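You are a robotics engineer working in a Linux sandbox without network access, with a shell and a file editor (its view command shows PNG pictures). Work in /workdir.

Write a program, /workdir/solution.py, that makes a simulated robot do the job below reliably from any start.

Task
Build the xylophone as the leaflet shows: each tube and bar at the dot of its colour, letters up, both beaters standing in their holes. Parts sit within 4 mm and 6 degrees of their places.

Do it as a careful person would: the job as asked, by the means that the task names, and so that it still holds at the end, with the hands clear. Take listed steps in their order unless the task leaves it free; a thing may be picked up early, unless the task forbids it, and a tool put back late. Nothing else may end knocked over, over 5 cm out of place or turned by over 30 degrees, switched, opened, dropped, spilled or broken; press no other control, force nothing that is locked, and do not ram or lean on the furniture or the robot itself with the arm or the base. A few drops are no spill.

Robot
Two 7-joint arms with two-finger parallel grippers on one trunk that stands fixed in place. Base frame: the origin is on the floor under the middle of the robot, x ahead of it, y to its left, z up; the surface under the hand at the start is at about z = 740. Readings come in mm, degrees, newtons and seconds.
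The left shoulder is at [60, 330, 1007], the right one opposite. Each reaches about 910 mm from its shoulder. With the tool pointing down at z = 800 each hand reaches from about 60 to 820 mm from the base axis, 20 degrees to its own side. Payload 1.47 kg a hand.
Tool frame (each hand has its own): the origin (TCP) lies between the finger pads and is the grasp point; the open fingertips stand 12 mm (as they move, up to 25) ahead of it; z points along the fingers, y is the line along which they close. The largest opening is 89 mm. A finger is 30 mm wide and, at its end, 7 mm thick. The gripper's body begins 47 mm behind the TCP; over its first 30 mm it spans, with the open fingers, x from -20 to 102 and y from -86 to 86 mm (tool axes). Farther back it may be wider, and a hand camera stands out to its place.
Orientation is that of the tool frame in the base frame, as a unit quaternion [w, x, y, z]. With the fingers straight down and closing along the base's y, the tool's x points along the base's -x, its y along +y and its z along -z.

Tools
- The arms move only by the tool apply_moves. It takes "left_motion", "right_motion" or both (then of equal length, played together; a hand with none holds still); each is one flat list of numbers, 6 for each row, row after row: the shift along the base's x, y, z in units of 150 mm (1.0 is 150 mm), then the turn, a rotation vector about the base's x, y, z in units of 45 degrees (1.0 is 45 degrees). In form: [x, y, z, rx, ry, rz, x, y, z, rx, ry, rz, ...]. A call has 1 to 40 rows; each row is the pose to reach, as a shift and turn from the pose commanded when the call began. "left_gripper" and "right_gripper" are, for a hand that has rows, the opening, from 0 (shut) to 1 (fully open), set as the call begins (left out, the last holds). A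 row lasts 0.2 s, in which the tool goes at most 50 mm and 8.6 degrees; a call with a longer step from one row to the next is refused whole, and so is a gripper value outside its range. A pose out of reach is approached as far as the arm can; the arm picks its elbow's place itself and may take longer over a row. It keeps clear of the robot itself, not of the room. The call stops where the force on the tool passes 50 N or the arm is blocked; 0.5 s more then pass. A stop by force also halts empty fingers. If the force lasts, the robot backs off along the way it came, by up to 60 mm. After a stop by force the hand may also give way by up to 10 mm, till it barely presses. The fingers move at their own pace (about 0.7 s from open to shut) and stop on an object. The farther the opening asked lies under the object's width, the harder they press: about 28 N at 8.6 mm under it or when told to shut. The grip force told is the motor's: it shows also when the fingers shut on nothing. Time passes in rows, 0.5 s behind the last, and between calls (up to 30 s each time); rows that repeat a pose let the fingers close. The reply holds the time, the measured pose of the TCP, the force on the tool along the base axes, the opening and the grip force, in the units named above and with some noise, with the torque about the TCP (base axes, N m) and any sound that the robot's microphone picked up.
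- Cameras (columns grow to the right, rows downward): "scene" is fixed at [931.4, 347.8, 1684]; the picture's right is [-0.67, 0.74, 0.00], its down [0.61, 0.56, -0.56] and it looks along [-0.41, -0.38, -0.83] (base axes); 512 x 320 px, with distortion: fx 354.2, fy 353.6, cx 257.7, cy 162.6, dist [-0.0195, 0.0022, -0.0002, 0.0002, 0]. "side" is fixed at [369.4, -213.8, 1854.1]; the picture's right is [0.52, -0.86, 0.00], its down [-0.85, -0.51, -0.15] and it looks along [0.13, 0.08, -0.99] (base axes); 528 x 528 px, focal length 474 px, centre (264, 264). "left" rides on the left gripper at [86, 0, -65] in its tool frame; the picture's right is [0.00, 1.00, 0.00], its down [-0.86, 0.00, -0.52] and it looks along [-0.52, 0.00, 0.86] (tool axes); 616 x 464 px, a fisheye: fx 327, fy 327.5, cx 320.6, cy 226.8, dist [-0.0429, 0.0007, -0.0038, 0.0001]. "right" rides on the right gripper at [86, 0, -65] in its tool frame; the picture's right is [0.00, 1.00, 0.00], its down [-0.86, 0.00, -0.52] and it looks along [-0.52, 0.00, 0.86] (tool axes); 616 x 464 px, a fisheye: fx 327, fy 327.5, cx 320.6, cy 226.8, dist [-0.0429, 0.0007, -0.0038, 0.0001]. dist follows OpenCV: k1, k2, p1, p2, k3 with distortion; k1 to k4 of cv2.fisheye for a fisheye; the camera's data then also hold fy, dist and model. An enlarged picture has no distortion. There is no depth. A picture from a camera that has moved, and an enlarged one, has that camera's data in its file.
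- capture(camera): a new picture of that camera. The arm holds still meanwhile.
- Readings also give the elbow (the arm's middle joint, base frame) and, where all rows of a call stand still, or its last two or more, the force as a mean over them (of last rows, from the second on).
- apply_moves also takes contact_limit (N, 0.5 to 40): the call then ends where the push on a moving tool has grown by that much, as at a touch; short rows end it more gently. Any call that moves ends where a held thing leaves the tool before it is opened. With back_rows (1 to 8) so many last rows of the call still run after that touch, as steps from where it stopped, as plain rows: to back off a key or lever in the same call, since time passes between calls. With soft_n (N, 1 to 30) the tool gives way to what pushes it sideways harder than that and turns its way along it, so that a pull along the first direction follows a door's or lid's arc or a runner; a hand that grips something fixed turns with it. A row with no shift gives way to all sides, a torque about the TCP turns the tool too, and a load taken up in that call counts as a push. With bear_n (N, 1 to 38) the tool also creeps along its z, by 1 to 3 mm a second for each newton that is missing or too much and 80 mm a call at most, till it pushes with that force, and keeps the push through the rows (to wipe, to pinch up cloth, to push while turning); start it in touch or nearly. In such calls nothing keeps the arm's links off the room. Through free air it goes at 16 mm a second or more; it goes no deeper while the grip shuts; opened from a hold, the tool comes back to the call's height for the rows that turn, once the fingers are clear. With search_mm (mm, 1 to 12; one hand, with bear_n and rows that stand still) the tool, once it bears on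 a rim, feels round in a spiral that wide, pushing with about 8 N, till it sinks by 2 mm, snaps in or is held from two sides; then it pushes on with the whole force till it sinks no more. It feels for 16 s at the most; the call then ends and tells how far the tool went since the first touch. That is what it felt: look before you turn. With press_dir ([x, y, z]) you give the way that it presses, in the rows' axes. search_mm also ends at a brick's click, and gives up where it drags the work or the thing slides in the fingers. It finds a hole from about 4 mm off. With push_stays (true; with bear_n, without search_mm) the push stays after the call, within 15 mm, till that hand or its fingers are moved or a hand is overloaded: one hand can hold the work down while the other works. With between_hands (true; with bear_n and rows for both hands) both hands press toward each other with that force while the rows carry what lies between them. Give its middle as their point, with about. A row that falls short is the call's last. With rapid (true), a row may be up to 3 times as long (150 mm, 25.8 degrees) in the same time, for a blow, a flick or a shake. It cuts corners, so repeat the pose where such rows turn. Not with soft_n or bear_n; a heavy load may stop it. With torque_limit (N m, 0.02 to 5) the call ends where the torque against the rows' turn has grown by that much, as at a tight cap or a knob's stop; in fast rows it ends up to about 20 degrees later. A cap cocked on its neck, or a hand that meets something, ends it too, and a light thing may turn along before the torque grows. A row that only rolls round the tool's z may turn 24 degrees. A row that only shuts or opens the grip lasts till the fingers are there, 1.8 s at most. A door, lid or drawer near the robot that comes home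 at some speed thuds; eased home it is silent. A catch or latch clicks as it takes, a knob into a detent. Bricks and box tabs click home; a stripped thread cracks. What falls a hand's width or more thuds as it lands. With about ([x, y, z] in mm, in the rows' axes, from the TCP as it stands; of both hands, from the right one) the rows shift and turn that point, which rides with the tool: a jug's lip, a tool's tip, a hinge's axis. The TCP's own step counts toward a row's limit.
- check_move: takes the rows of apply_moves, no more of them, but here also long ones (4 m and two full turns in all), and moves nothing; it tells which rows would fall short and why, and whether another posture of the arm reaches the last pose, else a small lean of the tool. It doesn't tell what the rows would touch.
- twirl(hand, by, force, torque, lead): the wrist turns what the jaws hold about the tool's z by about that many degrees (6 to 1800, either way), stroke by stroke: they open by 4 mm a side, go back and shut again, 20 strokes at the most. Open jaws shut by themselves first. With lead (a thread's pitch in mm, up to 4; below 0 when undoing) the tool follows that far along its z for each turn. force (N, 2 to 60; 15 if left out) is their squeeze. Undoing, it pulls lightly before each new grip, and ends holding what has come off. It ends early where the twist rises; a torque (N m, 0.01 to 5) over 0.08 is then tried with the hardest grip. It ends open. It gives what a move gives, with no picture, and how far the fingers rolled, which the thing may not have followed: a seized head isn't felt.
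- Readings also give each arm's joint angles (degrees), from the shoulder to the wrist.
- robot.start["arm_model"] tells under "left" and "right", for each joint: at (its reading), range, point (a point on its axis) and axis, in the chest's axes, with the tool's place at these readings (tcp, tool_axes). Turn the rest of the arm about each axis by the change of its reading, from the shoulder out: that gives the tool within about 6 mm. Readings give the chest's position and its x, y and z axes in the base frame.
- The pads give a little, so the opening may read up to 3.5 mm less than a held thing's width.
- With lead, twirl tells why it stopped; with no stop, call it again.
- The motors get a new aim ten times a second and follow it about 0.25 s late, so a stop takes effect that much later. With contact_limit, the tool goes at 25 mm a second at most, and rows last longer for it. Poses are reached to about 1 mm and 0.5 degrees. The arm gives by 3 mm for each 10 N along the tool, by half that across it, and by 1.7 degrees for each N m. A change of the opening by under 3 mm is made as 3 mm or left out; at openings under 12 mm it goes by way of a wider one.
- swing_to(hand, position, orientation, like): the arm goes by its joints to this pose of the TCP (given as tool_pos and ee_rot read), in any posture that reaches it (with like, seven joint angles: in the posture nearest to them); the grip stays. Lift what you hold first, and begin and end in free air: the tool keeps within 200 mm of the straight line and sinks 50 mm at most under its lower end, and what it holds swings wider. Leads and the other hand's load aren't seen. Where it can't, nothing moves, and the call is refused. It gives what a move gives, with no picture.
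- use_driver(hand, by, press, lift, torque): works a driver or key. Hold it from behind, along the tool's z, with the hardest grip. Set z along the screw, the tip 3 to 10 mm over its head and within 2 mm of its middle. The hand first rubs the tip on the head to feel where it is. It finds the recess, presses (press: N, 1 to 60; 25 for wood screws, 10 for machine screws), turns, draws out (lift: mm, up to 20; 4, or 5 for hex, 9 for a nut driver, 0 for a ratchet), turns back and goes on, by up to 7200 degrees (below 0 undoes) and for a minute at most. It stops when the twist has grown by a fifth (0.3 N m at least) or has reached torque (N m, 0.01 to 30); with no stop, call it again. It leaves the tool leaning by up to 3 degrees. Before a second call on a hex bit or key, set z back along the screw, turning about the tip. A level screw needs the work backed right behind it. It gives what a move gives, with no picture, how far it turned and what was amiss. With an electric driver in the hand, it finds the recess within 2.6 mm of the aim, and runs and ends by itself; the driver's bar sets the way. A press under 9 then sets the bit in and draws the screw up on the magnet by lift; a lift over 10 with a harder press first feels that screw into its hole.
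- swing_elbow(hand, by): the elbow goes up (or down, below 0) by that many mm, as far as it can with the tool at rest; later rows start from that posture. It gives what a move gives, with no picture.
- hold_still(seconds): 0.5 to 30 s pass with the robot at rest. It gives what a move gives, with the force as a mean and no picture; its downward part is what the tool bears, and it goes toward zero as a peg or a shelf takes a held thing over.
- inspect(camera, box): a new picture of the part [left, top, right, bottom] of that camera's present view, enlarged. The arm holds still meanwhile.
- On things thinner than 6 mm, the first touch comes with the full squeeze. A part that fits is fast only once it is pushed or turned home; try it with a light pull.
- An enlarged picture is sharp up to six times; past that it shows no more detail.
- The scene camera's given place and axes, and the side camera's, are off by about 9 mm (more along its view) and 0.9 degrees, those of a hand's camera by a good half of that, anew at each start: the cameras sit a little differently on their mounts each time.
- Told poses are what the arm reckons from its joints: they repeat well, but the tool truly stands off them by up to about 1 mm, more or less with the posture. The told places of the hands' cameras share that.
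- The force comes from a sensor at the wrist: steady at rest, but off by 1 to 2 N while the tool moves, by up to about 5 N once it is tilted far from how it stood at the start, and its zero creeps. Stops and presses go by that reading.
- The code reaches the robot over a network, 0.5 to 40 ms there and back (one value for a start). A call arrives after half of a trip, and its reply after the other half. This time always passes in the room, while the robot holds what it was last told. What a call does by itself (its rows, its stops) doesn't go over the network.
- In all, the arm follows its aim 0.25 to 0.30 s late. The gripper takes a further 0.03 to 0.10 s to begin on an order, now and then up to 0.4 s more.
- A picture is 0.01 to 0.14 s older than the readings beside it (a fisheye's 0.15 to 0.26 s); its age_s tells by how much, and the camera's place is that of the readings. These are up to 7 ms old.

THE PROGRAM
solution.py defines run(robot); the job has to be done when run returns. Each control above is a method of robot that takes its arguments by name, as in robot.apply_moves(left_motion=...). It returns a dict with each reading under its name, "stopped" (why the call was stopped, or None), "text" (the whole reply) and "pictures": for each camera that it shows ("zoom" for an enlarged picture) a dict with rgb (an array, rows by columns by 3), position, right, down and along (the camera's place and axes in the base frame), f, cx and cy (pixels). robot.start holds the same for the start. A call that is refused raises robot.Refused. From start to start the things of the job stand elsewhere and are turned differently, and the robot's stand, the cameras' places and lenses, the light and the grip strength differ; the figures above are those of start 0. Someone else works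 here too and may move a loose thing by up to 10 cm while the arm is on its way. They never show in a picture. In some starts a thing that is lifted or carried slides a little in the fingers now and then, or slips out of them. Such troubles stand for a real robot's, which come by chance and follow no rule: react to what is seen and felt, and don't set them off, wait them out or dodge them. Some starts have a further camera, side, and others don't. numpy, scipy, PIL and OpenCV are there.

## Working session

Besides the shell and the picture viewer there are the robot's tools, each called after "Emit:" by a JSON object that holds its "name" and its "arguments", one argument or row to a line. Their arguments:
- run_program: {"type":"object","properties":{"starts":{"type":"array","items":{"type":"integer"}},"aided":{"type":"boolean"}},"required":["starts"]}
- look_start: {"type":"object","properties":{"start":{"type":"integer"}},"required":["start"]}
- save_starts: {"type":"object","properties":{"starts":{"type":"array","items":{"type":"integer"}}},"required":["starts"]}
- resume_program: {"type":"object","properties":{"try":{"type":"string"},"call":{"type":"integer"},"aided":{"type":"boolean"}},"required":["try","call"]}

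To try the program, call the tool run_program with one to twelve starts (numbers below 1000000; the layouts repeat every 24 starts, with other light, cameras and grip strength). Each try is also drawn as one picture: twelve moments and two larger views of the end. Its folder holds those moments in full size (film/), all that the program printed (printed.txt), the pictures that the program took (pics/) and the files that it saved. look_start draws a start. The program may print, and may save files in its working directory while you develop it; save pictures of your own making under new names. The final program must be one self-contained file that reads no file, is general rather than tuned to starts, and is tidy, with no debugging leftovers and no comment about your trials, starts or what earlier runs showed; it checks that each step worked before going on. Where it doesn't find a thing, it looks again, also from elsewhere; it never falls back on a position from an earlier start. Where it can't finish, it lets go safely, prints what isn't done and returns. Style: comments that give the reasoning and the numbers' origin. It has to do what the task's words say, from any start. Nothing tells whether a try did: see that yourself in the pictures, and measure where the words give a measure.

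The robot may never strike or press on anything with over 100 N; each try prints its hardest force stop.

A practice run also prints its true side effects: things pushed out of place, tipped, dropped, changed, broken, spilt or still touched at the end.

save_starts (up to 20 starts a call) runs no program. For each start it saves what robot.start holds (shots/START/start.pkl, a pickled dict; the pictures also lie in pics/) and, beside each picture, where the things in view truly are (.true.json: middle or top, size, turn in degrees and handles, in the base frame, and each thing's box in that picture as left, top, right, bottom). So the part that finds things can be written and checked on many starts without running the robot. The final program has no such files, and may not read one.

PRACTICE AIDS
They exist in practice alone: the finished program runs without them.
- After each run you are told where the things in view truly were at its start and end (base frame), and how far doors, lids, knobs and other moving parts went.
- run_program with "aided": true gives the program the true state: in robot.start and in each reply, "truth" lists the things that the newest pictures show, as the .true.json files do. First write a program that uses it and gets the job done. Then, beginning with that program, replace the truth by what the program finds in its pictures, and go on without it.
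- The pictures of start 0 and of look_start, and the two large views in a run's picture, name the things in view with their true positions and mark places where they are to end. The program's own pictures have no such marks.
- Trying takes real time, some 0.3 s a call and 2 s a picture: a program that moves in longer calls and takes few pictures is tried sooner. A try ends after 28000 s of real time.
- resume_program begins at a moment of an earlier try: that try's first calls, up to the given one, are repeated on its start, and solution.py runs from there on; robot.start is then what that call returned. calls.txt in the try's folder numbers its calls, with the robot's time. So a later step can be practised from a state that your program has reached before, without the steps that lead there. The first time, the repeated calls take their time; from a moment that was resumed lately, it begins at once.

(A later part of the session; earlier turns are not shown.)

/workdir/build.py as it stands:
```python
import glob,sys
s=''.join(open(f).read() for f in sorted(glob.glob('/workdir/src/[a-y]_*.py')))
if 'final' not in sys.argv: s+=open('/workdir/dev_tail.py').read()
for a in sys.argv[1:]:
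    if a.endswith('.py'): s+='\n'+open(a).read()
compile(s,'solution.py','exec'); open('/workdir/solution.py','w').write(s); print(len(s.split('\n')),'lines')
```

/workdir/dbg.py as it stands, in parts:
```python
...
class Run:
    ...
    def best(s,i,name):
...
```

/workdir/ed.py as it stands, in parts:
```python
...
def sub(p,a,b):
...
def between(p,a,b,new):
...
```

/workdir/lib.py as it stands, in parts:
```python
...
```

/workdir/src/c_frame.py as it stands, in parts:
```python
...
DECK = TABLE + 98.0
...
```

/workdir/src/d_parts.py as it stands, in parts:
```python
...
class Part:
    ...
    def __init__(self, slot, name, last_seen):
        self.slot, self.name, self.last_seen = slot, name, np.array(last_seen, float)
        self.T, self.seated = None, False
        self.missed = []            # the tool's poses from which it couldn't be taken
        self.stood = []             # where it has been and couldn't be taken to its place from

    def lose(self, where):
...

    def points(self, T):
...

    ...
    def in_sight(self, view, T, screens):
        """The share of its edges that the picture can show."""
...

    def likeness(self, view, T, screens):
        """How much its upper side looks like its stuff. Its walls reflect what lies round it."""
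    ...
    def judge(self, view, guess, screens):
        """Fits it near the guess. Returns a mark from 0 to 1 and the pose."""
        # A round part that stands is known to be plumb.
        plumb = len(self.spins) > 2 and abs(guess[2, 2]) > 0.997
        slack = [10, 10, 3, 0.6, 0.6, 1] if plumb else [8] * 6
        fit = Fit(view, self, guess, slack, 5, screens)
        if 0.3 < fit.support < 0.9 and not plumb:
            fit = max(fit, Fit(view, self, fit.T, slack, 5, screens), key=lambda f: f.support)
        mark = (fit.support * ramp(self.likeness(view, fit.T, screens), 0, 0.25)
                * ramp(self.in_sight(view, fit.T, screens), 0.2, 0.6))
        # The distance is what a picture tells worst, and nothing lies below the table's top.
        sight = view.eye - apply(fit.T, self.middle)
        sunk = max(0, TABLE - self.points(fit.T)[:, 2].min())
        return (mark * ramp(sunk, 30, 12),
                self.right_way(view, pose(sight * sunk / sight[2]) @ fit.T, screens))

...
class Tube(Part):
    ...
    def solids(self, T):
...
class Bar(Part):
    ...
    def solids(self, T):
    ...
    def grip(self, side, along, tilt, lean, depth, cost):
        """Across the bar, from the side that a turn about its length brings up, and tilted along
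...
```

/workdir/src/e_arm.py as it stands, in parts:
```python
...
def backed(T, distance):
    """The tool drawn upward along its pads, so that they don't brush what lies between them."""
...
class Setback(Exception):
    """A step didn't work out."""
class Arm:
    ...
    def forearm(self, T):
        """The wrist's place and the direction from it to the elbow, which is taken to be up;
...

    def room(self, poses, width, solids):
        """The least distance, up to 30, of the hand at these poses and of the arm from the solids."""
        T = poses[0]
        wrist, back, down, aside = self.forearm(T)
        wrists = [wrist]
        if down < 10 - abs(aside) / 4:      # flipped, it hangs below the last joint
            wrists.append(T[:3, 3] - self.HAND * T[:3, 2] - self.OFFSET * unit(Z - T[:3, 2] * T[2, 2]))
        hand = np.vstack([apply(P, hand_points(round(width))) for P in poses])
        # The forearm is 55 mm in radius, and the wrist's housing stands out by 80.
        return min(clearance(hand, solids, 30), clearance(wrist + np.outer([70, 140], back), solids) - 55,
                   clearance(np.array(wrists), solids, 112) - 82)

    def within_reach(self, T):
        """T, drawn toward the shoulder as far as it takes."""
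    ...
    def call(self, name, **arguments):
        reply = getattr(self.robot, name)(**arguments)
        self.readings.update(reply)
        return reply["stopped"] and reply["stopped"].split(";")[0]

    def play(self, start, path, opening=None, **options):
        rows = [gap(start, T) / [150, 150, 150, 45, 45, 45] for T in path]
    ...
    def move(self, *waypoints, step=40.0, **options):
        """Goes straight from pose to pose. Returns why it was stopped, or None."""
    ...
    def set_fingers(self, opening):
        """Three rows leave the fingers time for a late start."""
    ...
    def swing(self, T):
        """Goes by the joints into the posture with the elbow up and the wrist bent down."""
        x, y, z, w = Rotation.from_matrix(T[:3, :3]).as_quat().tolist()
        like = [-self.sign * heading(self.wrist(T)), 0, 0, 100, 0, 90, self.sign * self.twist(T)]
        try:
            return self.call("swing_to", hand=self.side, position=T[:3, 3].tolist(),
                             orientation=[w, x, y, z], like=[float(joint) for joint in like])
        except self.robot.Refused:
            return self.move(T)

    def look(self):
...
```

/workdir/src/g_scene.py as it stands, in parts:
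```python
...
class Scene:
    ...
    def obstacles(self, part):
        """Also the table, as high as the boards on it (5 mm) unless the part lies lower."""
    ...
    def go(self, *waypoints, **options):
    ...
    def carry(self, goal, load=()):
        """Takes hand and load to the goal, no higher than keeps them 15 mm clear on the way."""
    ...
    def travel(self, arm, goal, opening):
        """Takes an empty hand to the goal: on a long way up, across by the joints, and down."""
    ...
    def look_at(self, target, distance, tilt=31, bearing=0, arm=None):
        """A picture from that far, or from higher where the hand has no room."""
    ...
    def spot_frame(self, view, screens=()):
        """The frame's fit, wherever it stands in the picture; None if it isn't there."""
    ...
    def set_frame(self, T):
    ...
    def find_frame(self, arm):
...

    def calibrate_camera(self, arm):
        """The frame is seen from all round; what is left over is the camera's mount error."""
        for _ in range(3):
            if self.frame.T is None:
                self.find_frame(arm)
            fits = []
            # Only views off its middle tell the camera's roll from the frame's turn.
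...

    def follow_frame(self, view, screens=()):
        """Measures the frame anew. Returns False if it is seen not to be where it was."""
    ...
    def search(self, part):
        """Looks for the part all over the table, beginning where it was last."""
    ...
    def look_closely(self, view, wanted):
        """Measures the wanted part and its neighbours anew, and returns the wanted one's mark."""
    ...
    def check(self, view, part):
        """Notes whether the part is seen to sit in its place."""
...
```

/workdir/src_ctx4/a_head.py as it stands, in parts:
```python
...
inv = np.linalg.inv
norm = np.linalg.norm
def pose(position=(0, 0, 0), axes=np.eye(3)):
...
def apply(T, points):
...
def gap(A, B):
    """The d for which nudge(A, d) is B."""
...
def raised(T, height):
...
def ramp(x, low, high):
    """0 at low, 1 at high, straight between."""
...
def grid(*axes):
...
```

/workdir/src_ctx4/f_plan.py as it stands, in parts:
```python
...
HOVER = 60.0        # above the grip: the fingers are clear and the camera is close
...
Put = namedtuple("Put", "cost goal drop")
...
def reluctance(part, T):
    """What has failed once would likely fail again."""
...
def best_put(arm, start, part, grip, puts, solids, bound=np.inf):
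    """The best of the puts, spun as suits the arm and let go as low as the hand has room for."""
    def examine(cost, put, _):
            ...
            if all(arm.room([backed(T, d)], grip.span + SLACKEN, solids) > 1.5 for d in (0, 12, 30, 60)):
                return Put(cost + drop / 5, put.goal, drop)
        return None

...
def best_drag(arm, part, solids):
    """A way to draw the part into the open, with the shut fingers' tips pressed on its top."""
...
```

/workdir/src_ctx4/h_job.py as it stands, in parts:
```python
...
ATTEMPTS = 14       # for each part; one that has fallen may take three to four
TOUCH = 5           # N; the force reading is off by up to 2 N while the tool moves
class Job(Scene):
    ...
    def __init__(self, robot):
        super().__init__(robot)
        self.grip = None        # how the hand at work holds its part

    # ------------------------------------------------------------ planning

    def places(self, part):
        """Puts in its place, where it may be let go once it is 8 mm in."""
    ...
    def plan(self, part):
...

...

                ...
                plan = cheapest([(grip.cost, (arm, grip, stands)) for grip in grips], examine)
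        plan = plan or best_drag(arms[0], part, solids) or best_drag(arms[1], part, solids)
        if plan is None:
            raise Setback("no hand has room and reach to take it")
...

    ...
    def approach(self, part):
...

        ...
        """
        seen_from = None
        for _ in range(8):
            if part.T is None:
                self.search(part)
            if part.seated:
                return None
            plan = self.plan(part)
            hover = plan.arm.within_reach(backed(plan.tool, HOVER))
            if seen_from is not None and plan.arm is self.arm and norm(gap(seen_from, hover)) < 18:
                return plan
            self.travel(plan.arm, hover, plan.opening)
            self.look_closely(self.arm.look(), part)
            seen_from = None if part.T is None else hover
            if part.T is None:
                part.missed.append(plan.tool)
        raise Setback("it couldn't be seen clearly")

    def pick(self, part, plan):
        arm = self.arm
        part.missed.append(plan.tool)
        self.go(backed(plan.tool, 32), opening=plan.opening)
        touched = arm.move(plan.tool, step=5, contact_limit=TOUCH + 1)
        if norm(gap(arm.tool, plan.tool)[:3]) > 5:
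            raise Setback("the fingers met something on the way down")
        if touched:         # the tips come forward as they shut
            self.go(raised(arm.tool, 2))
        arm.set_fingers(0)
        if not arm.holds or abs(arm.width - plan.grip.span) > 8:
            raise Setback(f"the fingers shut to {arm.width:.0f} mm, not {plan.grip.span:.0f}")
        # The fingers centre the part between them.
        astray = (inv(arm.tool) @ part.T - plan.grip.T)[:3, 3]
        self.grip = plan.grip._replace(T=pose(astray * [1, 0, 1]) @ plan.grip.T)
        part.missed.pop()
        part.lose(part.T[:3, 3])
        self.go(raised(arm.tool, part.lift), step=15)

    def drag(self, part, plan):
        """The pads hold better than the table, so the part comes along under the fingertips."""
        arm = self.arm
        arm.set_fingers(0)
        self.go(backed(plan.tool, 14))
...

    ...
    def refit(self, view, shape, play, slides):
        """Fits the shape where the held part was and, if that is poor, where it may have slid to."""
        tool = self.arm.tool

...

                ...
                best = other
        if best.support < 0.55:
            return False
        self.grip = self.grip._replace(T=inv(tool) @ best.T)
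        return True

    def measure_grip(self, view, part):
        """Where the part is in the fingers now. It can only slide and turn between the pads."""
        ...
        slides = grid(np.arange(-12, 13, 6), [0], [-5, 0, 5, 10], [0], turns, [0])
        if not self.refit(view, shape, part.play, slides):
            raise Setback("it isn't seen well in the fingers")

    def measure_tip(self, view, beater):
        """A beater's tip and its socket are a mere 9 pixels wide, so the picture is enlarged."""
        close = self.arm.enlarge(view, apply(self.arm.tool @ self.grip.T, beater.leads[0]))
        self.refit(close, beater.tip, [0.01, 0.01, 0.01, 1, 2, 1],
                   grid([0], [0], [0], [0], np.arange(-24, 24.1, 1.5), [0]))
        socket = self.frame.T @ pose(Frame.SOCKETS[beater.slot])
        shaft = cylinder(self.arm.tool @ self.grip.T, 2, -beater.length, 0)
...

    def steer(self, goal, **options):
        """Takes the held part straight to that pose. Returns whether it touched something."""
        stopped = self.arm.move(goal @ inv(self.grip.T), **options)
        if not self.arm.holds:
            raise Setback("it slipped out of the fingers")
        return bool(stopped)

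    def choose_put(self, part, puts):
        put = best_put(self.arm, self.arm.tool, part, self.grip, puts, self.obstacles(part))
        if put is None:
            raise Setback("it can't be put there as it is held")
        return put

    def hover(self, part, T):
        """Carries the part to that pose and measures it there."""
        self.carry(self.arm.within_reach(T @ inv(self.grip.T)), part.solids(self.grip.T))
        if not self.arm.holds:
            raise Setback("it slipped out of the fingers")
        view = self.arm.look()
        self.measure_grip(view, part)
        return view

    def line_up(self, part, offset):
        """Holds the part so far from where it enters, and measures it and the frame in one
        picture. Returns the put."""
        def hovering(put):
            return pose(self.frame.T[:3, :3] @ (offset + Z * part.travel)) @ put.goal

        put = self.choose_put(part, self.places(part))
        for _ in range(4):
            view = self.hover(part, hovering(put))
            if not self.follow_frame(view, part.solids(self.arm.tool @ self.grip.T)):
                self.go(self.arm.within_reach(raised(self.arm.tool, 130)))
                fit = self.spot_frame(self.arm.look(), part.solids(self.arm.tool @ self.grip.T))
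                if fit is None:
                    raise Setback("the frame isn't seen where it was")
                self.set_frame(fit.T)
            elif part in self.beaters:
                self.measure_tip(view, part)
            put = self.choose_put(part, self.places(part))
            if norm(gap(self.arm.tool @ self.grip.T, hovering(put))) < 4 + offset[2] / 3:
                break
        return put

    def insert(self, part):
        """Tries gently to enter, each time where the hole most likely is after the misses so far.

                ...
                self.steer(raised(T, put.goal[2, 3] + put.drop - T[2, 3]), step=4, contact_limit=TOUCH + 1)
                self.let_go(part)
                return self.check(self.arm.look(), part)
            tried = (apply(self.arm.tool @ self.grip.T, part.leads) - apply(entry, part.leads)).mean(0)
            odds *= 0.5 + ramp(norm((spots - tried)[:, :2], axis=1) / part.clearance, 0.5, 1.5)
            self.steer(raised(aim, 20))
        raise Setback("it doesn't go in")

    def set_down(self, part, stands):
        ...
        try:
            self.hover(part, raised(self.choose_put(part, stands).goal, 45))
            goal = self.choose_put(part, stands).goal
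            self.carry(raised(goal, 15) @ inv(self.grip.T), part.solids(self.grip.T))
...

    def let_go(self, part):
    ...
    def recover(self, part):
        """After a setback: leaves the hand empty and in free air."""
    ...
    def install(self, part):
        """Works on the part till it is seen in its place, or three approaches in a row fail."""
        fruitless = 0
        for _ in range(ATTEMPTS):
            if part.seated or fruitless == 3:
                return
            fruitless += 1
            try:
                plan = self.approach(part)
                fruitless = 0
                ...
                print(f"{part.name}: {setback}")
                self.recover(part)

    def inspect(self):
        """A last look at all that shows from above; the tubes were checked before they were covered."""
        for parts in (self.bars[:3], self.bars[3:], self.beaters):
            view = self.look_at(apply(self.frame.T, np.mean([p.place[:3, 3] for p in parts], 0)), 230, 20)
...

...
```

```bash
cd /workdir; cat ed.py lg.sh dbg.py t5.py; grep -n "INSTALL beater" runs/016_start35/log.txt | head; ls runs/016_start35
```

```text
def _p(p): return '/workdir/'+p if '.' in p else f'/workdir/src/{p}.py'
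def sub(p,a,b):
    p=_p(p); s=open(p).read(); assert s.count(a)==1,(p,a,s.count(a)); open(p,'w').write(s.replace(a,b))
def between(p,a,b,new):
    p=_p(p); s=open(p).read(); i=s.index(a); j=s.index(b,i) if b else len(s); open(p,'w').write(s[:i]+new+s[j:])
#!/bin/bash
# lg.sh run [pattern] : condensed log
for d in /workdir/runs/$1; do echo "== $d"; grep -v "^  #" $d/log.txt | grep -v "^ spot\|astray\|^ frame True" | sed 's/np.float64//g' | cut -c1-${2:-150}; done
from lib import *
import sys,os
PARTS=[*[Tube(i) for i in range(6)],*[Bar(i) for i in range(6)],Beater(0),Beater(1)]; BY={p.name:p for p in PARTS}; BY['frame']=Frame()
class Run:
    def __init__(s,name):
        s.dir=sorted(glob.glob(f'/workdir/runs/{name}*'))[0]; s.V,s.F=pickle.load(open(s.dir+'/log.pkl','rb'))
        s.files=sorted((f for f in glob.glob(s.dir+'/pics/*.png') if not os.path.basename(f).startswith('000')),key=lambda f:int(os.path.basename(f).split('_')[0]))
        s.files=s.files[len(s.files)-len(s.V):]
    def view(s,i):
        d=s.V[i]; pic=dict(d['pic'],rgb=cv2.imread(s.files[i])[...,::-1].copy())
        v=View(pic,d['mount'],d['white'],finger_solids(d['tool'],d['width'])+body_solids(d['tool'])[:1]); v.d=d; return v
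    def screens(s,i,name):
        d=s.V[i]; out=[] if name=='frame' or d['frame'] is None else Frame().solids(d['frame'])
        for p,(T,_) in zip(PARTS,d['parts']):
            if T is not None and p.name!=name: out+=p.solids(T)
        return out
    def job(s,i):
        import types
        st=int(s.dir.split('start')[-1].split('_')[0]); J=Job(types.SimpleNamespace(start=pickle.load(open(f'/workdir/shots/{st%24}/start.pkl','rb'))))
        d=s.V[i]; J.frame.T=d['frame']
        for p,(T,x) in zip(J.parts,d['parts']): p.T,p.seated=T,x
        for a in (J.left,J.right):
            T=d['tool'] if a.side==d['side'] else a.home; x,y,z,w=Rotation.from_matrix(T[:3,:3]).as_quat()
            a.readings.update({a.side+'_tool_pos':T[:3,3],a.side+'_ee_rot':[w,x,y,z],a.side+'_width':d['width']})
        J.arm=getattr(J,d['side']); J.grip=d['grip'] and Grip(*d['grip']); J.even[:]=d.get('even',30); J.block=[Solid(T,-h,h) for T,h in d.get('block',[])]; return J
    def best(s,i,name):
        f=[f for f in s.F if f[0]==i and f[1]==name]; return max(f,key=lambda f:f[3]*min(1,f[4]/60)) if f else None
def crop(v,fit,size=400,pad=1.25):
    uv=v.project(apply(fit.T,fit.points)); c=(uv.max(0)+uv.min(0))/2; r=max(20,(uv.max(0)-uv.min(0)).max()/2*pad); k=size/(2*r)
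    M=np.array([[k,0,size/2-k*c[0]],[0,k,size/2-k*c[1]]]); im=cv2.warpAffine((np.clip(v.rgb,0,1)*255).astype(np.uint8),M,(size,size),flags=cv2.INTER_CUBIC)
    for P,col in fitpts(fit):
        for u in v.project(P): cv2.circle(im,tuple(np.round((u@M[:,:2].T+M[:,2])*8).astype(int)),9,col,-1,cv2.LINE_AA,3)
    return im
def label(im,t): cv2.putText(im,t,(4,14),0,.45,(255,255,0),1,cv2.LINE_AA); return im
if __name__=='__main__':
    ims=[]; r=None
    for a in sys.argv[1:]:
        if ':' not in a: r=Run(a); continue
        i,name=a.split(':'); i=int(i); v=r.view(i); name=name.replace('_',' ')
        if not name: ims.append(label(draw(v,[]),a)); continue
        b=r.best(i,name)
        if b is None: print("no fit",a); continue
        f=Fit(v,BY[name],b[2],[.01]*6,1,r.screens(i,name)); ims.append(label(crop(v,f),f'{a} {f.support:.2f}'))
    sheet(ims,4 if max(i.shape[1] for i in ims)<500 else 3,'a')
from lib import *
import sys
import kin
class FakeRobot:
    def __init__(s,st): s.start=st
def setup(s):
    st=load(s); J=Job(FakeRobot(st)); t=truth(s); f=t['xylophone frame']; J.frame.T=pose((*f['centre'][:2],DECK))@turn(Z,f['yaw'])
    for p in J.tubes:
        q=t.get(p.stuff+' resonator'); p.T=pose((*q['centre'][:2],q['foot_top_z'][1])) if q else None
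    for p in J.bars:
        q=t.get(p.stuff+' bar')
        if q:
            R=turn(Z,q['yaw'])
            if q['tilt']>10: R=turn(Y,q['tilt'])@R
            p.T=pose(q['centre'])@R@pose(Z*7)
    for p,q in zip(J.beaters,[v for k,v in t.items() if 'beater' in k][:2]): p.T=pose((*q['centre'][:2],918))
    J.note_block(); J.even[:]=40
    for a in (J.left,J.right): a.readings[a.side+'_tool_pos']=a.home[:3,3]; a.readings[a.side+'_ee_rot']=kin.R2q(a.home[:3,:3])
    return J
def show(J,p):
    try: pl=J.plan(p)
    except Setback: return 'NONE'
    T=pl.tool
    return f"{'S' if pl.stands else '' if pl.grip else 'DRAG'}{pl.cost:.1f}{pl.arm.side[0]}:t{np.degrees(np.arctan2(T[2,0],-T[2,2])):.0f}"+(f"l{np.degrees(np.arcsin(T[2,1])):.0f}" if abs(T[2,1])>.05 else '')
if __name__=='__main__':
  fall='fall' in sys.argv; rng=np.random.default_rng(0)
  for s in [int(a) for a in sys.argv[1:] if a!='fall']:
    J=setup(s); out=[]; t0=time.time()
    for p in J.parts:
        if p.T is None: out.append('?'); continue
        if fall:
            T0=p.T
            while True:
                xy=T0[:3,3]+(J.frame.T[:3,3]-T0[:3,3])*rng.uniform(0,1)+rng.normal(0,50,3)
                A=p.attitudes[1] if p not in J.bars else [np.eye(4),np.eye(4),turn(Y,90),turn(Y,180)][rng.integers(4)]
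                p.T=pose((*xy[:2],0))@turn(Z,rng.uniform(0,360))@p.resting(A,TABLE)
                if clearance(p.points(p.T),J.solids(p))>0 and xy[0]>400: break
            out.append(show(J,p)+f"({clearance(p.points(p.T),J.solids(p)):.0f})")
        else: out.append(show(J,p))
        p.T=J.frame.T@p.place; p.seated=True
    print(s,' '.join(out),round(time.time()-t0,1),flush=True)
465:INSTALL beater 1 call 302 cpu 39
502:INSTALL beater 2 call 326 cpu 40
calls.txt
film
film.png
log.pkl
log.txt
pics
printed.txt
solution.py
```

```bash
cd /workdir; sed -n 502,600p runs/016_start35/log.txt | cut -c1-210; cat lib.py | head -40; cat kin.py | head -80
```

```text
INSTALL beater 2 call 326 cpu 40
  #327 l apply n2  [786.4, 120.0, 1056.4] F [0.0, 0.8, -0.1] w 30.7 q [29, 46, -28, 47, 22, 66, -6] t 495.5 
  #328 l swing n0  [756.7, 435.3, 1057.0] F [0.0, 1.1, -0.2] w 30.7 q [-55, 28, 49, 96, 50, 27, -87] t 498.0 
  #329 l apply n3 {'left_gripper': 0.44} [757.5, 434.9, 980.0] F [0.1, 0.9, -0.2] w 40.1 q [-56, 36, 52, 99, 55, 20, -99] t 499.3 
  #330 VIEW 68
 close v68 1.0 [775 425 919] 
 PICK 3.1 l az-30 tilt61 lean0 open 40 direct
  #331 l apply n2 {'left_gripper': 0.44} [757.7, 435.1, 953.4] F [0.0, 0.9, -0.3] w 40.1 q [-56, 39, 52, 100, 56, 17, -102] t 500.6 
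  #332 l apply n8 {'contact_limit': 6} [757.8, 434.9, 921.5] F [-0.1, 1.0, -0.1] w 40.1 q [-56, 44, 53, 100, 57, 15, -107] t 502.8 
  #333 l apply n3 {'left_gripper': 0.0} [757.8, 434.9, 921.5] F [0.0, 1.1, 0.1] w 24.0 q [-56, 44, 53, 100, 57, 15, -107] t 504.1 
  #334 l apply n5  [757.8, 434.8, 971.9] F [0.2, 1.0, -0.4] w 24.0 q [-56, 37, 51, 99, 54, 19, -99] t 505.7 
  #335 l apply n22  [739.6, 135.1, 1071.1] F [0.1, 1.1, -0.4] w 24.0 q [4, 42, 46, 69, 91, -53, -100] t 511.5 
  #336 l apply n7  [735.5, 76.6, 1068.7] F [0.1, 0.8, -0.2] w 24.0 q [28, 63, 43, 23, 89, -66, -116] t 513.1 
   TEXT ['left hand out of reach, approached as far as the arm can: row 5 (row 5: the arm is stretched; short by 17.0 mm and 2.0 degrees)']
  #337 VIEW 69
 grip v69 0.96/26 [-0.2 0.5 -0.7 0 0 0] 
 frame True 0.0 0 [0 0 0 0 0 0]
  #338 VIEW 70
 tip v70 [0 0 0 0.2 -0.2 0.3] sup 0.75 socket 0.00 [0 0] 
  #339 l apply n5  [735.7, 77.1, 1069.2] F [0.1, 0.9, -0.2] w 24.0 q [28, 63, 43, 23, 89, -66, -116] t 514.5 
   TEXT ['left hand out of reach, approached as far as the arm can: row 2 (row 2: the arm is stretched; short by 15.0 mm and 2.0 degrees)']
  #340 VIEW 71
 grip v71 1.00/26 [0.1 0 0.1 0 0 0] 
 frame True 0.0 0 [0 0 0 0 0 0]
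  #341 VIEW 72
 tip v72 [0 0 0 0 0 0] sup 0.74 socket 0.00 [0 0] 
  #342 l apply n5  [734.5, 76.9, 1067.9] F [0.1, 0.9, -0.4] w 24.0 q [28, 62, 43, 24, 89, -66, -115] t 515.8 
   TEXT ['left hand out of reach, approached as far as the arm can: row 2 (row 2: the arm is stretched; short by 15.0 mm and 2.0 degrees)']
  #343 VIEW 73
 grip v73 0.96/27 [0.5 0.1 0.1 0 0 0] 
 frame True 0.0 0 [0 0 0 0 0 0]
  #344 VIEW 74
 tip v74 [0 0 0 0 -0.1 0] sup 0.78 socket 0.00 [0 0] 
  #345 l apply n5  [734.6, 75.9, 1068.0] F [0.0, 0.9, -0.4] w 24.0 q [28, 62, 43, 25, 89, -66, -114] t 517.1 
   TEXT ['left hand out of reach, approached as far as the arm can: row 2 (row 2: the arm is stretched; short by 15.0 mm and 2.0 degrees)']
  #346 VIEW 75
 grip v75 0.96/26 [-0.2 0.3 -0.2 0 0 0] 
 frame True 0.0 0 [0 0 0 0 0 0]
  #347 VIEW 76
 tip v76 [0 0 0 0 0 0] sup 0.77 socket 0.00 [0 0] 
  #348 l apply n9  [734.5, 76.1, 1067.9] F [0.0, 1.0, -0.2] w 24.0 q [28, 62, 43, 25, 89, -66, -114] t 518.5 
   TEXT ['left hand out of reach, approached as far as the arm can: row 2 (row 2: the arm is stretched; short by 13.0 mm and 1.0 degrees)']
  #349 VIEW 77
 grip v77 0.96/26 [0 0 0.1 0 0 0] 
 frame True 0.0 0 [0 0 0 0 0 0]
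  #350 VIEW 78
 tip v78 [0 0 0 0 0 0] sup 0.77 socket 0.00 [0 0] 
  #351 l apply n9  [734.1, 76.1, 1066.8] F [0.0, 0.7, -0.4] w 24.0 q [28, 62, 43, 25, 89, -66, -114] t 519.8 
   TEXT ['left hand out of reach, approached as far as the arm can: row 2 (row 2: the arm is stretched; short by 13.0 mm and 1.0 degrees)']
  #352 VIEW 79
 grip v79 0.96/26 [0.1 -0.1 0.3 0 0 0] 
 frame True 0.0 0 [0 0 0 0 0 0]
  #353 VIEW 80
 tip v80 [0 0 0 0 0.1 0] sup 0.78 socket 0.00 [0 0] 
  #354 l apply n9  [735.2, 76.6, 1066.8] F [-0.1, 0.7, -0.3] w 24.0 q [27, 62, 43, 26, 89, -66, -114] t 521.2 
   TEXT ['left hand out of reach, approached as far as the arm can: row 2 (row 2: the arm is stretched; short by 13.0 mm and 1.0 degrees)']
  #355 VIEW 81
 grip v81 1.00/26 [-0.3 -0.2 -0.2 0 0 0] 
 frame True 0.0 0 [0 0 0 0 0 0]
  #356 VIEW 82
 tip v82 [0 0 0 0 -0.1 0.1] sup 0.76 socket 0.00 [0 0] 
  #357 l apply n9  [735.2, 76.5, 1066.8] F [0.0, 0.9, -0.4] w 24.0 q [27, 62, 43, 26, 89, -66, -114] t 522.6 
   TEXT ['left hand out of reach, approached as far as the arm can: row 2 (row 2: the arm is stretched; short by 13.0 mm and 1.0 degrees)']
  #358 VIEW 83
 grip v83 1.00/26 [0 -0.1 0 0 0 0] 
 frame True 0.0 0 [0 0 0 0 0 0]
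  #359 VIEW 84
 tip v84 [0 0 0 0 0 0] sup 0.78 socket 0.00 [0 0] 
  #360 l apply n3  [736.2, 76.7, 1064.9] F [0.1, 0.9, -0.5] w 24.0 q [27, 62, 43, 26, 89, -66, -114] t 523.8 
   TEXT ['left hand out of reach, approached as far as the arm can: row 1 (row 1: the arm is stretched; short by 38.0 mm and 2.0 degrees)']
  #361 l apply n3  [736.2, 76.8, 1064.7] F [0.0, 0.9, -0.4] w 24.0 q [27, 62, 43, 26, 89, -66, -114] t 524.6 
   TEXT ['left hand out of reach, approached as far as the arm can: row 1 (row 1: the arm is stretched; short by 38.0 mm and 2.0 degrees)']
  #362 l apply n22 {'contact_limit': 5} [737.7, 76.0, 1059.5] F [0.1, 0.9, -0.2] w 24.0 q [27, 62, 42, 27, 88, -66, -112] t 526.1 
   TEXT ['left hand out of reach, approached as far as the arm can: row 5 (row 5: the arm is stretched; short by 4.0 mm and 0.0 degrees)']
  #363 l apply n22 {'contact_limit': 5} [741.3, 75.0, 1053.8] F [0.0, 0.9, -0.4] w 24.0 q [27, 63, 41, 27, 88, -65, -112] t 527.9 
   TEXT ['left hand out of reach, approached as far as the arm can: row 6 (row 6: the arm is stretched; short by 3.0 mm and 0.0 degrees)']
  #364 l apply n15 {'contact_limit': 5} [742.9, 74.4, 1049.3] F [0.0, 0.8, -0.3] w 24.0 q [28, 64, 41, 24, 88, -65, -112] t 529.5 
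   TEXT ['left hand out of reach, approached as far as the arm can: row 5 (row 5: the arm is stretched; short by 4.0 mm and 0.0 degrees)']
 peck in az12 tilt61 lean0
  #365 l apply n22 {'contact_limit': 6} [743.7, 74.6, 1048.0] F [0.1, 1.3, 0.8] w 24.0 q [26, 61, 39, 33, 89, -64, -106] t 530.7 stopped in row 4 (left hand): the force on the tool changed by as much as was ask
  #366 l apply n3 {'left_gripper': 0.35} [742.5, 74.7, 1047.8] F [0.1, 0.9, -0.2] w 31.2 q [25, 59, 39, 37, 88, -63, -104] t 532.1 
  #367 l apply n4  [742.7, 74.6, 1051.8] F [0.1, 1.1, -0.2] w 31.2 q [29, 64, 39, 23, 90, -64, -112] t 532.9 
   TEXT ['left hand out of reach, approached as far as the arm can: row 1 (row 1: the arm is stretched; short by 5.0 mm and 0.0 degrees)', 'heard: thud']
  #368 l apply n2  [741.7, 75.3, 1054.8] F [0.0, 0.8, -0.1] w 31.2 q [30, 65, 39, 20, 90, -65, -114] t 533.9 
   TEXT ['left hand out of reach, approached as far as the arm can: row 1 (row 1: the arm is stretched; short by 27.0 mm and 0.0 degrees)']
 let go [763 78 1045] tilt 0
  #369 VIEW 85
 frame True 0.0 0 [0 0 0 0 0 0]
 CHECK-NO v85 beater 2 0.0 [0 0 0 0 0 0] 
  #370 l apply n7  [741.3, 75.5, 1054.6] F [0.1, 0.8, -0.2] w 31.2 q [27, 62, 39, 29, 90, -64, -110] t 535.0 
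   TEXT ['left hand out of reach, approached as far as the arm can: row 2 (row 2: the arm is stretched; short by 14.0 mm and 1.0 degrees)']
  #371 VIEW 86
 spot v86 beater 2 0.6 [904 126 915] 
 close v86 0.6 False 
  #372 l apply n9  [741.6, 75.5, 1053.9] F [0.1, 0.8, -0.3] w 31.2 q [27, 62, 39, 27, 90, -64, -112] t 536.5 
   TEXT ['left hand out of reach, approached as far as the arm can: row 2 (row 2: the arm is stretched; short by 6.0 mm and 7.0 degrees)']
  #373 l apply n3 {'left_gripper': 1.0} [741.7, 75.7, 1054.7] F [0.0, 0.9, -0.1] w 88.8 q [27, 62, 39, 27, 90, -64, -112] t 538.0 
  #374 VIEW 87
 SPOT v87 beater 2 0.65 [866 -63 913] 
import glob as _g
for _f in sorted(_g.glob('/workdir/src/[a-y]_*.py')): exec(compile(open(_f).read(),_f,'exec'))
from tools import *
import time
def toolpose(st,h):
    q=st[h+'_ee_rot']; return pose(st[h+'_tool_pos'],Rotation.from_quat([*q[1:],q[0]]).as_matrix())
def mkview(l,mount,white):
    T=toolpose(l['st'],l['cam']); return View(l['pic'],mount,white,finger_solids(T,l['st'][l['cam']+'_width'])+body_solids(T)[:1])
def draw(view,items,scale=1,crop=None):
    im=cv2.resize((np.clip(view.rgb,0,1)*255).astype(np.uint8),None,fx=scale,fy=scale,interpolation=cv2.INTER_CUBIC)
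    for P,c in items:
        for u in view.project(P): cv2.circle(im,tuple(np.round(((u+.5)*scale-.5)*8).astype(int)),6,c,-1,cv2.LINE_AA,3)
    return im
def fitpts(f):
    if not f.count: return []
    P=apply(f.T,f.points); ok=(abs(f.misfit(f.T))<1.2)&(f.clear>.3)
    return [(P[ok],(0,255,255)),(P[~ok],(255,0,255))]
import numpy as np, cv2
from scipy.spatial.transform import Rotation as Rot
def rot(axis,deg):
    a=np.asarray(axis,float); return Rot.from_rotvec(a/np.linalg.norm(a)*deg,degrees=True).as_matrix()
X,Y,Z=np.eye(3)
def q2R(q): return Rot.from_quat([q[1],q[2],q[3],q[0]]).as_matrix()
def R2q(R):
    x,y,z,w=Rot.from_matrix(R).as_quat(); return [w,x,y,z]
def tool(az,tilt,lean=0):
    # camera side (tool x) toward azimuth az, fingers tilted toward az by tilt
    return rot(Z,az)@rot(X,lean)@rot(Y,-tilt)@np.diag([1.,-1,-1])
class Kin:
    def __init__(s,m,chest):
        s.q0=np.array(m['at']); s.lo,s.hi=np.array(m['range']).T
        s.pt=np.array(m['point'])+chest; s.ax=np.array(m['axis']); s.ax/=np.linalg.norm(s.ax,axis=1)[:,None]
        s.tcp=np.array(m['tcp'])+chest; s.R0=np.array(m['tool_axes']).T
    def fk(s,q):
        q=np.atleast_2d(q); n=len(q); R=np.tile(np.eye(3),(n,1,1)); t=np.zeros((n,3)); P=[];A=[]
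        for j in range(7):
            P.append(R@s.pt[j]+t); A.append(R@s.ax[j])
            Rj=Rot.from_rotvec(np.radians(q[:,j]-s.q0[j])[:,None]*s.ax[j]).as_matrix()
            t=t+np.einsum('nij,nj->ni',R,s.pt[j]-Rj@s.pt[j]); R=R@Rj
        return R@s.tcp+t,R@s.R0,np.stack(P,1),np.stack(A,1)
    def ik(s,p,R,q,pref=None,it=80):
        p=np.atleast_2d(p); R=np.reshape(R,(-1,3,3)); n=len(p); q=np.broadcast_to(q,(n,7)).astype(float).copy()
        for k in range(it):
            pp,RR,P,A=s.fk(q)
            e=np.hstack([(p-pp)/300,Rot.from_matrix(R@RR.transpose(0,2,1)).as_rotvec()])
            J=np.concatenate([np.cross(A,pp[:,None]-P)/300,A],2).transpose(0,2,1)
            Ji=J.transpose(0,2,1)@np.linalg.inv(J@J.transpose(0,2,1)+2e-3*np.eye(6))
            dq=np.einsum('nij,nj->ni',Ji,e)
            if pref is not None and k<it-15:
                g=np.radians(pref-q)*np.array([1,.2,1,.2,1,.2,0.05])*0.2
                dq+=g-np.einsum('nij,nj->ni',Ji@J,g)
            dq=np.degrees(dq); dq*=np.minimum(1,15/np.maximum(1e-9,np.abs(dq).max(1)))[:,None]
            q=np.clip(q+dq,s.lo+2,s.hi-2)
        return q,np.linalg.norm(e,axis=1)*300
```

```bash
cd /workdir; cp -r src src_ctx5; cat > p1.py <<'EOF'
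from ed import *
sub('e_arm','''    def room(self, poses, width, solids):''','''    def flips(self, A, B):
        """Whether the hand passes above the forearm's line on its way from A to B."""
        (down_a, aside_a), (down_b, aside_b) = (self.forearm(T)[2:] for T in (A, B))
        return aside_a * aside_b < 0 and down_a + down_b < 30

    def room(self, poses, width, solids):''')
sub('e_arm','''        reply = getattr(self.robot, name)(**arguments)
''','''        try:
            reply = getattr(self.robot, name)(**arguments)
        except self.robot.Refused as refusal:
            raise Setback(f"the robot refused: {refusal}") from refusal
''')
sub('e_arm','''        except self.robot.Refused:
            return self.move(T)''','''        except Setback:
            return self.move(T)''')
sub('f_plan','''                return Put(cost + drop / 5, put.goal, drop)''','''                cost += drop / 5 + 4 * arm.flips(start, T) + reluctance(part, put.goal @ inv(grip.T))
                return Put(cost, put.goal, drop)''')
sub('d_parts','''        self.missed = []            # the tool's poses from which it couldn't be taken''',
'''        self.missed = []            # the tool's poses at which it couldn't be taken or put''')
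sub('d_parts','''        mark = (fit.support * ramp(self.likeness(view, fit.T, screens), 0, 0.25)
                * ramp(self.in_sight(view, fit.T, screens), 0.2, 0.6))
''','''        mark = (fit.support * ramp(self.likeness(view, fit.T, screens), 0, 0.25)
                * ramp(self.in_sight(view, fit.T, screens), 0.2, 0.6))
        # Where it was seen before, clear edges are enough: glare or the fingers may hide the paint.
        if guess is self.T and fit.support > 0.82 and fit.count > 40 and norm(gap(guess, fit.T)) < 9:
            mark = fit.support
''')
sub('g_scene','''    def calibrate_camera(self, arm):''','''    def review_frame(self):
        if not self.follow_frame(self.look_at(self.frame.T[:3, 3], 280)):
            self.find_frame(self.arm)

    def calibrate_camera(self, arm):''')
sub('h_job','''        self.grip = None        # how the hand at work holds its part
''','''        self.grip = None        # how the hand at work holds its part
        self.trust = 0.0        # the support of the fit which told that
''')
sub('h_job','''        plan = plan or best_drag(arms[0], part, solids) or best_drag(arms[1], part, solids)
''','''        if plan is None and part.points(part.T)[:, 2].min() < DECK - 60:        # never on the frame
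            plan = best_drag(arms[0], part, solids) or best_drag(arms[1], part, solids)
''')
between('h_job','''        seen_from = None
''','''    def drag(self''','''        seen_from = None
        for attempt in range(8):
            if part.T is None:
                self.search(part)
            if part.seated:
                return None
            plan, before = self.plan(part), apply(part.T, part.middle)
            hover = plan.arm.within_reach(backed(plan.tool, HOVER))
            if seen_from is not None and plan.arm is self.arm and norm(gap(seen_from, hover)) < 18:
                return plan
            self.travel(plan.arm, hover, plan.opening)
            self.look_closely(self.arm.look(), part)
            seen_from = None if part.T is None else hover
            if part.T is None:
                part.missed.append(plan.tool)
            # In a tight spot each look may favour another grip, and one of them has to be tried.
            elif attempt > 2 and not part.seated and norm(apply(part.T, part.middle) - before) < 6:
                return plan._replace(tool=pose(apply(part.T, part.middle) - before) @ plan.tool)
        raise Setback("it couldn't be seen clearly")

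    def pick(self, part, plan):
        arm = self.arm
        part.missed.append(plan.tool)
        touched = arm.move(backed(plan.tool, 40), plan.tool, step=5, opening=plan.opening,
                           contact_limit=TOUCH + 1)
        if norm(gap(arm.tool, plan.tool)[:3]) > 4:
            raise Setback("the fingers met something on the way down")
        if touched:         # the tips come forward as they shut
            self.go(raised(arm.tool, 2))
        arm.set_fingers(0)
        if not arm.holds or abs(arm.width - plan.grip.span) > 8:
            raise Setback(f"the fingers shut to {arm.width:.0f} mm, not {plan.grip.span:.0f}")
        # The fingers centre the part between them.
        astray = (inv(arm.tool) @ part.T - plan.grip.T)[:3, 3]
        self.grip, self.trust = plan.grip._replace(T=pose(astray * [1, 0, 1]) @ plan.grip.T), 0.0
        part.missed.pop()
        part.lose(part.T[:3, 3])
        self.go(raised(arm.tool, part.lift), step=15)

''')
sub('h_job','''        if best.support < 0.55:
            return False
        self.grip = self.grip._replace(T=inv(tool) @ best.T)
        return True
''','''        return best if best.support > 0.55 else None
''')
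sub('h_job','''        """Fits the shape where the held part was and, if that is poor, where it may have slid to."""''',
'''        """The shape's fit where the held part was or, if that is poor, where it may have slid to."""''')
sub('h_job','''        if not self.refit(view, shape, part.play, slides):
            raise Setback("it isn't seen well in the fingers")
''','''        fit = self.refit(view, shape, part.play, slides)
        if fit is None:
            raise Setback("it isn't seen well in the fingers")
        # A small change that is seen less clearly comes from edges behind the part.
        held = inv(self.arm.tool) @ fit.T
        if fit.support > self.trust - 0.03 or norm(gap(self.grip.T, held)) > 2.5:
            self.grip, self.trust = self.grip._replace(T=held), fit.support
''')
sub('h_job','''        self.refit(close, beater.tip, [0.01, 0.01, 0.01, 1, 2, 1],
                   grid([0], [0], [0], [0], np.arange(-24, 24.1, 1.5), [0]))
''','''        fit = self.refit(close, beater.tip, [0.01, 0.01, 0.01, 1, 2, 1],
                         grid([0], [0], [0], [0], np.arange(-24, 24.1, 1.5), [0]))
        if fit:
            self.grip = self.grip._replace(T=inv(self.arm.tool) @ fit.T)
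''')
between('h_job','''    def steer(self''','''    def line_up(''','''    def steer(self, goal, **options):
        """Takes the held part straight to that pose. Returns whether it touched something."""
        T = goal @ inv(self.grip.T)
        stopped = self.arm.move(T, **options)
        if not self.arm.holds:
            raise Setback("it slipped out of the fingers")
        if not stopped and norm(gap(self.arm.tool, T)[:3]) > 5:
            raise Setback("the arm doesn't reach there")
        return bool(stopped)

    def choose_put(self, part, puts):
        put = best_put(self.arm, self.arm.tool, part, self.grip, puts, self.obstacles(part))
        if put is None:
            raise Setback("it can't be put there as it is held")
        return put

    def hover(self, part, put, offset):
        """Carries the part to so far from the put and measures it there."""
        T = put.goal @ inv(self.grip.T)
        over = self.arm.within_reach(pose(offset) @ T)
        self.carry(over, part.solids(self.grip.T))
        if not self.arm.holds:
            raise Setback("it slipped out of the fingers")
        if norm(gap(self.arm.tool, over)[:3]) > 5:
            part.missed.append(T)
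            raise Setback("the arm doesn't reach there")
        view = self.arm.look()
        self.measure_grip(view, part)
        return view

''')
between('h_job','''        def hovering(put):''','''    def insert(''','''        put = self.choose_put(part, self.places(part))
        for _ in range(4):
            shift = self.frame.T[:3, :3] @ (offset + Z * part.travel)
            view = self.hover(part, put, shift)
            if not self.follow_frame(view, part.solids(self.arm.tool @ self.grip.T)):
                self.go(self.arm.within_reach(raised(self.arm.tool, 130)))
                fit = self.spot_frame(self.arm.look(), part.solids(self.arm.tool @ self.grip.T))
                if fit is None:
                    raise Setback("the frame isn't seen where it was")
                self.set_frame(fit.T)
            elif part in self.beaters:
                self.measure_tip(view, part)
            put = self.choose_put(part, self.places(part))
            if norm(gap(self.arm.tool @ self.grip.T, pose(shift) @ put.goal)) < 4 + offset[2] / 3:
                break
        return put

''')
sub('h_job','''                self.let_go(part)
                return self.check(self.arm.look(), part)
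''','''                self.let_go(part)
                self.check(self.arm.look(), part)
                if not part.seated:
                    raise Setback("it isn't seen in its place")
                return
''')
sub('h_job','''            self.steer(raised(aim, 20))
''','''            self.trust = 0.0
            self.steer(raised(aim, 20))
''')
sub('h_job','''            self.hover(part, raised(self.choose_put(part, stands).goal, 45))
''','''            self.hover(part, self.choose_put(part, stands), Z * 45)
''')
sub('h_job','''        fruitless = 0
        for _ in range(ATTEMPTS):
            if part.seated or fruitless == 3:
                return
            fruitless += 1
            try:
                plan''','''        fruitless, upset = 0, False
        for _ in range(ATTEMPTS):
            if part.seated or fruitless == 3:
                return
            fruitless += 1
            try:
                if upset:
                    self.review_frame()
                    upset = False
                plan''')
sub('h_job','''                self.recover(part)

''','''                self.recover(part)
                upset = True

''')
sub('h_job','''        for parts in (self.bars[:3]''','''        self.review_frame()
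        for parts in (self.bars[:3]''')
EOF
python3 p1.py && python3 build.py && export OMP_NUM_THREADS=1 && (python3 t5.py 0 1 2 3 4 5 6 7 8 9 10 11 > t5a.txt & python3 t5.py 12 13 14 15 16 17 18 19 20 21 22 23 > t5b.txt; wait; cat t5a.txt t5b.txt | awk '{print $1,$2,$3,$4,$5,$6,$7,"|",$8,$9,$10,$11,$12,$13,"|",$14,$15}'); grep -c "frame False" runs/01[3-6]*/log.txt
```

```text
1921 lines
0 3.3l:t33 2.5l:t33 2.4l:t33 2.7l:t33 2.8l:t33 3.3l:t33 | 4.8r:t31 5.3r:t31 4.3r:t16 4.3r:t31l6 3.7r:t16 3.8r:t31 | 0.3l:t15 0.2l:t15
1 2.7l:t33 2.6l:t33 2.5l:t33 2.5l:t33 2.7l:t33 3.3l:t33 | 2.6r:t31 5.9r:t26l-4 4.2r:t31 4.9r:t16 4.6r:t31 6.4r:t31l6 | 0.6l:t24 2.1l:t24
2 2.6l:t33 2.5l:t33 2.4l:t33 2.6l:t33 2.8l:t33 3.3l:t33 | 2.5r:t31 9.3r:t0l-11 3.6r:t31 4.9r:t31 6.3r:t31 9.0r:t31l11 | 2.6l:t31 3.4l:t61
3 2.8l:t33 2.5l:t33 2.4l:t33 2.7l:t33 2.7l:t33 3.3l:t33 | 2.5r:t31 3.6r:t31 4.2r:t31 4.6r:t31 5.1r:t31 7.9r:t16l-6 | 0.3l:t15 1.2l:t24
4 2.4l:t33 2.5l:t33 2.4l:t33 2.9l:t33 2.8l:t33 3.3l:t33 | 5.4r:t31l6 4.0r:t31 3.8r:t31 3.7r:t31 3.4r:t31 3.3r:t31 | 0.3l:t15 0.3l:t15
5 2.7l:t33 2.8l:t33 2.5l:t33 2.7l:t33 2.8l:t33 4.2l:t33 | 2.0r:t31 4.3r:t31 3.7r:t31 3.7r:t31 3.2r:t31 3.3r:t31 | 1.1l:t24 2.7l:t31
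6 2.5l:t33 2.4l:t33 2.4l:t33 2.7l:t33 2.4l:t33 3.9l:t41 | 2.6r:t16 5.1r:t16 5.9r:t16 4.2r:t16 3.8r:t16 3.8r:t16 | 3.9l:t61 3.5l:t61
7 3.1l:t33 2.5l:t33 3.0l:t24 2.7l:t33 2.7l:t33 2.8l:t33 | 1.9r:t31 3.9r:t31 3.9r:t31 3.9r:t31 3.5r:t31 3.5r:t16 | 0.2l:t15 0.2l:t15
8 2.7l:t33 2.5l:t33 2.6l:t33 2.8l:t33 2.8l:t33 2.5l:t33 | 2.6r:t31 4.5r:t16 4.8r:t16 4.5r:t16 4.4r:t16 4.4r:t16 | 0.3l:t15 0.3l:t15
9 2.6l:t33 2.5l:t33 2.8l:t33 2.8l:t33 2.9l:t33 3.2l:t33 | 3.9r:t44 4.4r:t31 4.0r:t31 4.3r:t31 4.1r:t31 4.0r:t31 | 1.2l:t24 0.2l:t15
10 2.5l:t33 2.3l:t33 2.4l:t33 2.7l:t33 2.4l:t33 2.7l:t33 | 2.5r:t31 S28.4r:t28l43 4.6r:t16 4.4r:t16 4.0r:t16 3.9r:t16 | 3.5l:t61 1.6l:t24
11 2.5l:t33 2.6l:t33 2.3l:t33 2.7l:t33 2.8l:t33 3.6l:t33 | 2.2r:t31 6.3r:t31l6 3.8r:t31 4.3r:t31 7.0r:t31l6 11.3r:t31l16 | 1.4l:t24 3.4l:t61
12 3.3l:t33 2.7l:t33 2.4l:t33 2.6l:t33 2.8l:t33 3.5l:t0 | 9.8r:t31l20 8.9r:t16l16 4.4r:t31l6 4.4r:t31l6 3.6r:t31 4.8r:t16l6 | 0.3l:t15 0.2l:t15
13 3.2l:t33 2.6l:t33 2.8l:t41 2.4l:t33 2.5l:t33 2.8l:t41 | 12.6r:t31l16 9.7r:t31l16 4.6r:t31l6 4.9r:t31l6 4.4r:t31 4.5r:t31l6 | 0.2l:t15 0.3l:t15
14 2.9l:t41 2.6l:t33 2.5l:t10 2.8l:t10 3.2l:t33 3.7l:t33 | 2.1r:t31 11.4r:t16l-16 3.6r:t31 3.6r:t31 3.3r:t31 5.5r:t44 | 3.3l:t61 3.5l:t61
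15 3.7l:t41 2.6l:t41 3.0l:t24 2.7l:t33 2.8l:t33 2.6l:t33 | 3.4r:t31 8.5r:t0l11 4.1r:t16 4.5r:t16l6 4.5r:t16 4.8r:t16l6 | 0.2l:t15 0.3l:t15
16 2.5l:t33 2.5l:t33 2.4l:t33 3.1l:t33 3.0l:t33 3.2l:t33 | 4.3r:t31l6 4.8r:t31 3.8r:t31 4.1r:t31 3.7r:t31 3.7r:t31 | 0.3l:t15 0.3l:t15
17 2.4l:t33 2.4l:t33 2.6l:t33 2.8l:t33 2.8l:t33 3.0l:t33 | 3.7r:t31 3.1r:t31 3.5r:t31 3.0r:t31 3.2r:t31 3.3r:t31 | 0.3l:t15 0.2l:t15
18 2.5l:t33 2.4l:t33 2.6l:t33 2.6l:t33 2.6l:t33 3.0l:t33 | 2.4r:t31 6.9r:t31l6 4.5r:t31 4.4r:t16 3.9r:t16 3.9r:t16 | 1.2l:t24 0.5l:t15
19 2.6l:t33 2.5l:t33 2.5l:t10 2.5l:t10 3.0l:t33 4.5l:t33 | 3.0r:t16 6.8r:t16l-11 4.6r:t31 3.4r:t31 4.2r:t31 4.2r:t31 | 3.3l:t61 3.5l:t61
20 2.5l:t33 3.1l:t33 3.1l:t33 3.2l:t33 3.4l:t33 3.7l:t24 | 3.1r:t0 8.4r:t0l11 4.8r:t16 4.4r:t16 3.9r:t16 4.4r:t16 | 0.2l:t15 0.4l:t24
21 2.5l:t33 2.6l:t33 3.1l:t24 2.7l:t33 2.8l:t33 8.6l:t0 | 2.9r:t16 5.4r:t16 4.4r:t31 4.2r:t31 3.7r:t31 3.7r:t31 | 0.1l:t15 0.1l:t15
22 2.9l:t41 2.8l:t41 2.6l:t10 2.5l:t33 2.8l:t33 3.3l:t33 | 6.4r:t31 5.3r:t16 4.6r:t16 4.2r:t16 4.4r:t16 4.7r:t16 | 2.8l:t31 0.8l:t24
23 3.6l:t41 2.4l:t33 2.6l:t33 2.7l:t33 2.6l:t33 4.1l:t24 | 10.2r:t44l16 9.4r:t16l16 4.1r:t31 3.7r:t31 3.3r:t31 4.1r:t31l6 | 0.2l:t15 0.3l:t15
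runs/013_start1/log.txt:0
runs/014_start2/log.txt:0
runs/014_start5/log.txt:0
runs/014_start6/log.txt:0
runs/014_start7/log.txt:0
runs/015_start6/log.txt:0
runs/016_start24/log.txt:0
runs/016_start25/log.txt:9
runs/016_start30/log.txt:3
runs/016_start34/log.txt:0
runs/016_start35/log.txt:17
runs/016_start39/log.txt:5
runs/016_start45/log.txt:0
runs/016_start47/log.txt:8
```

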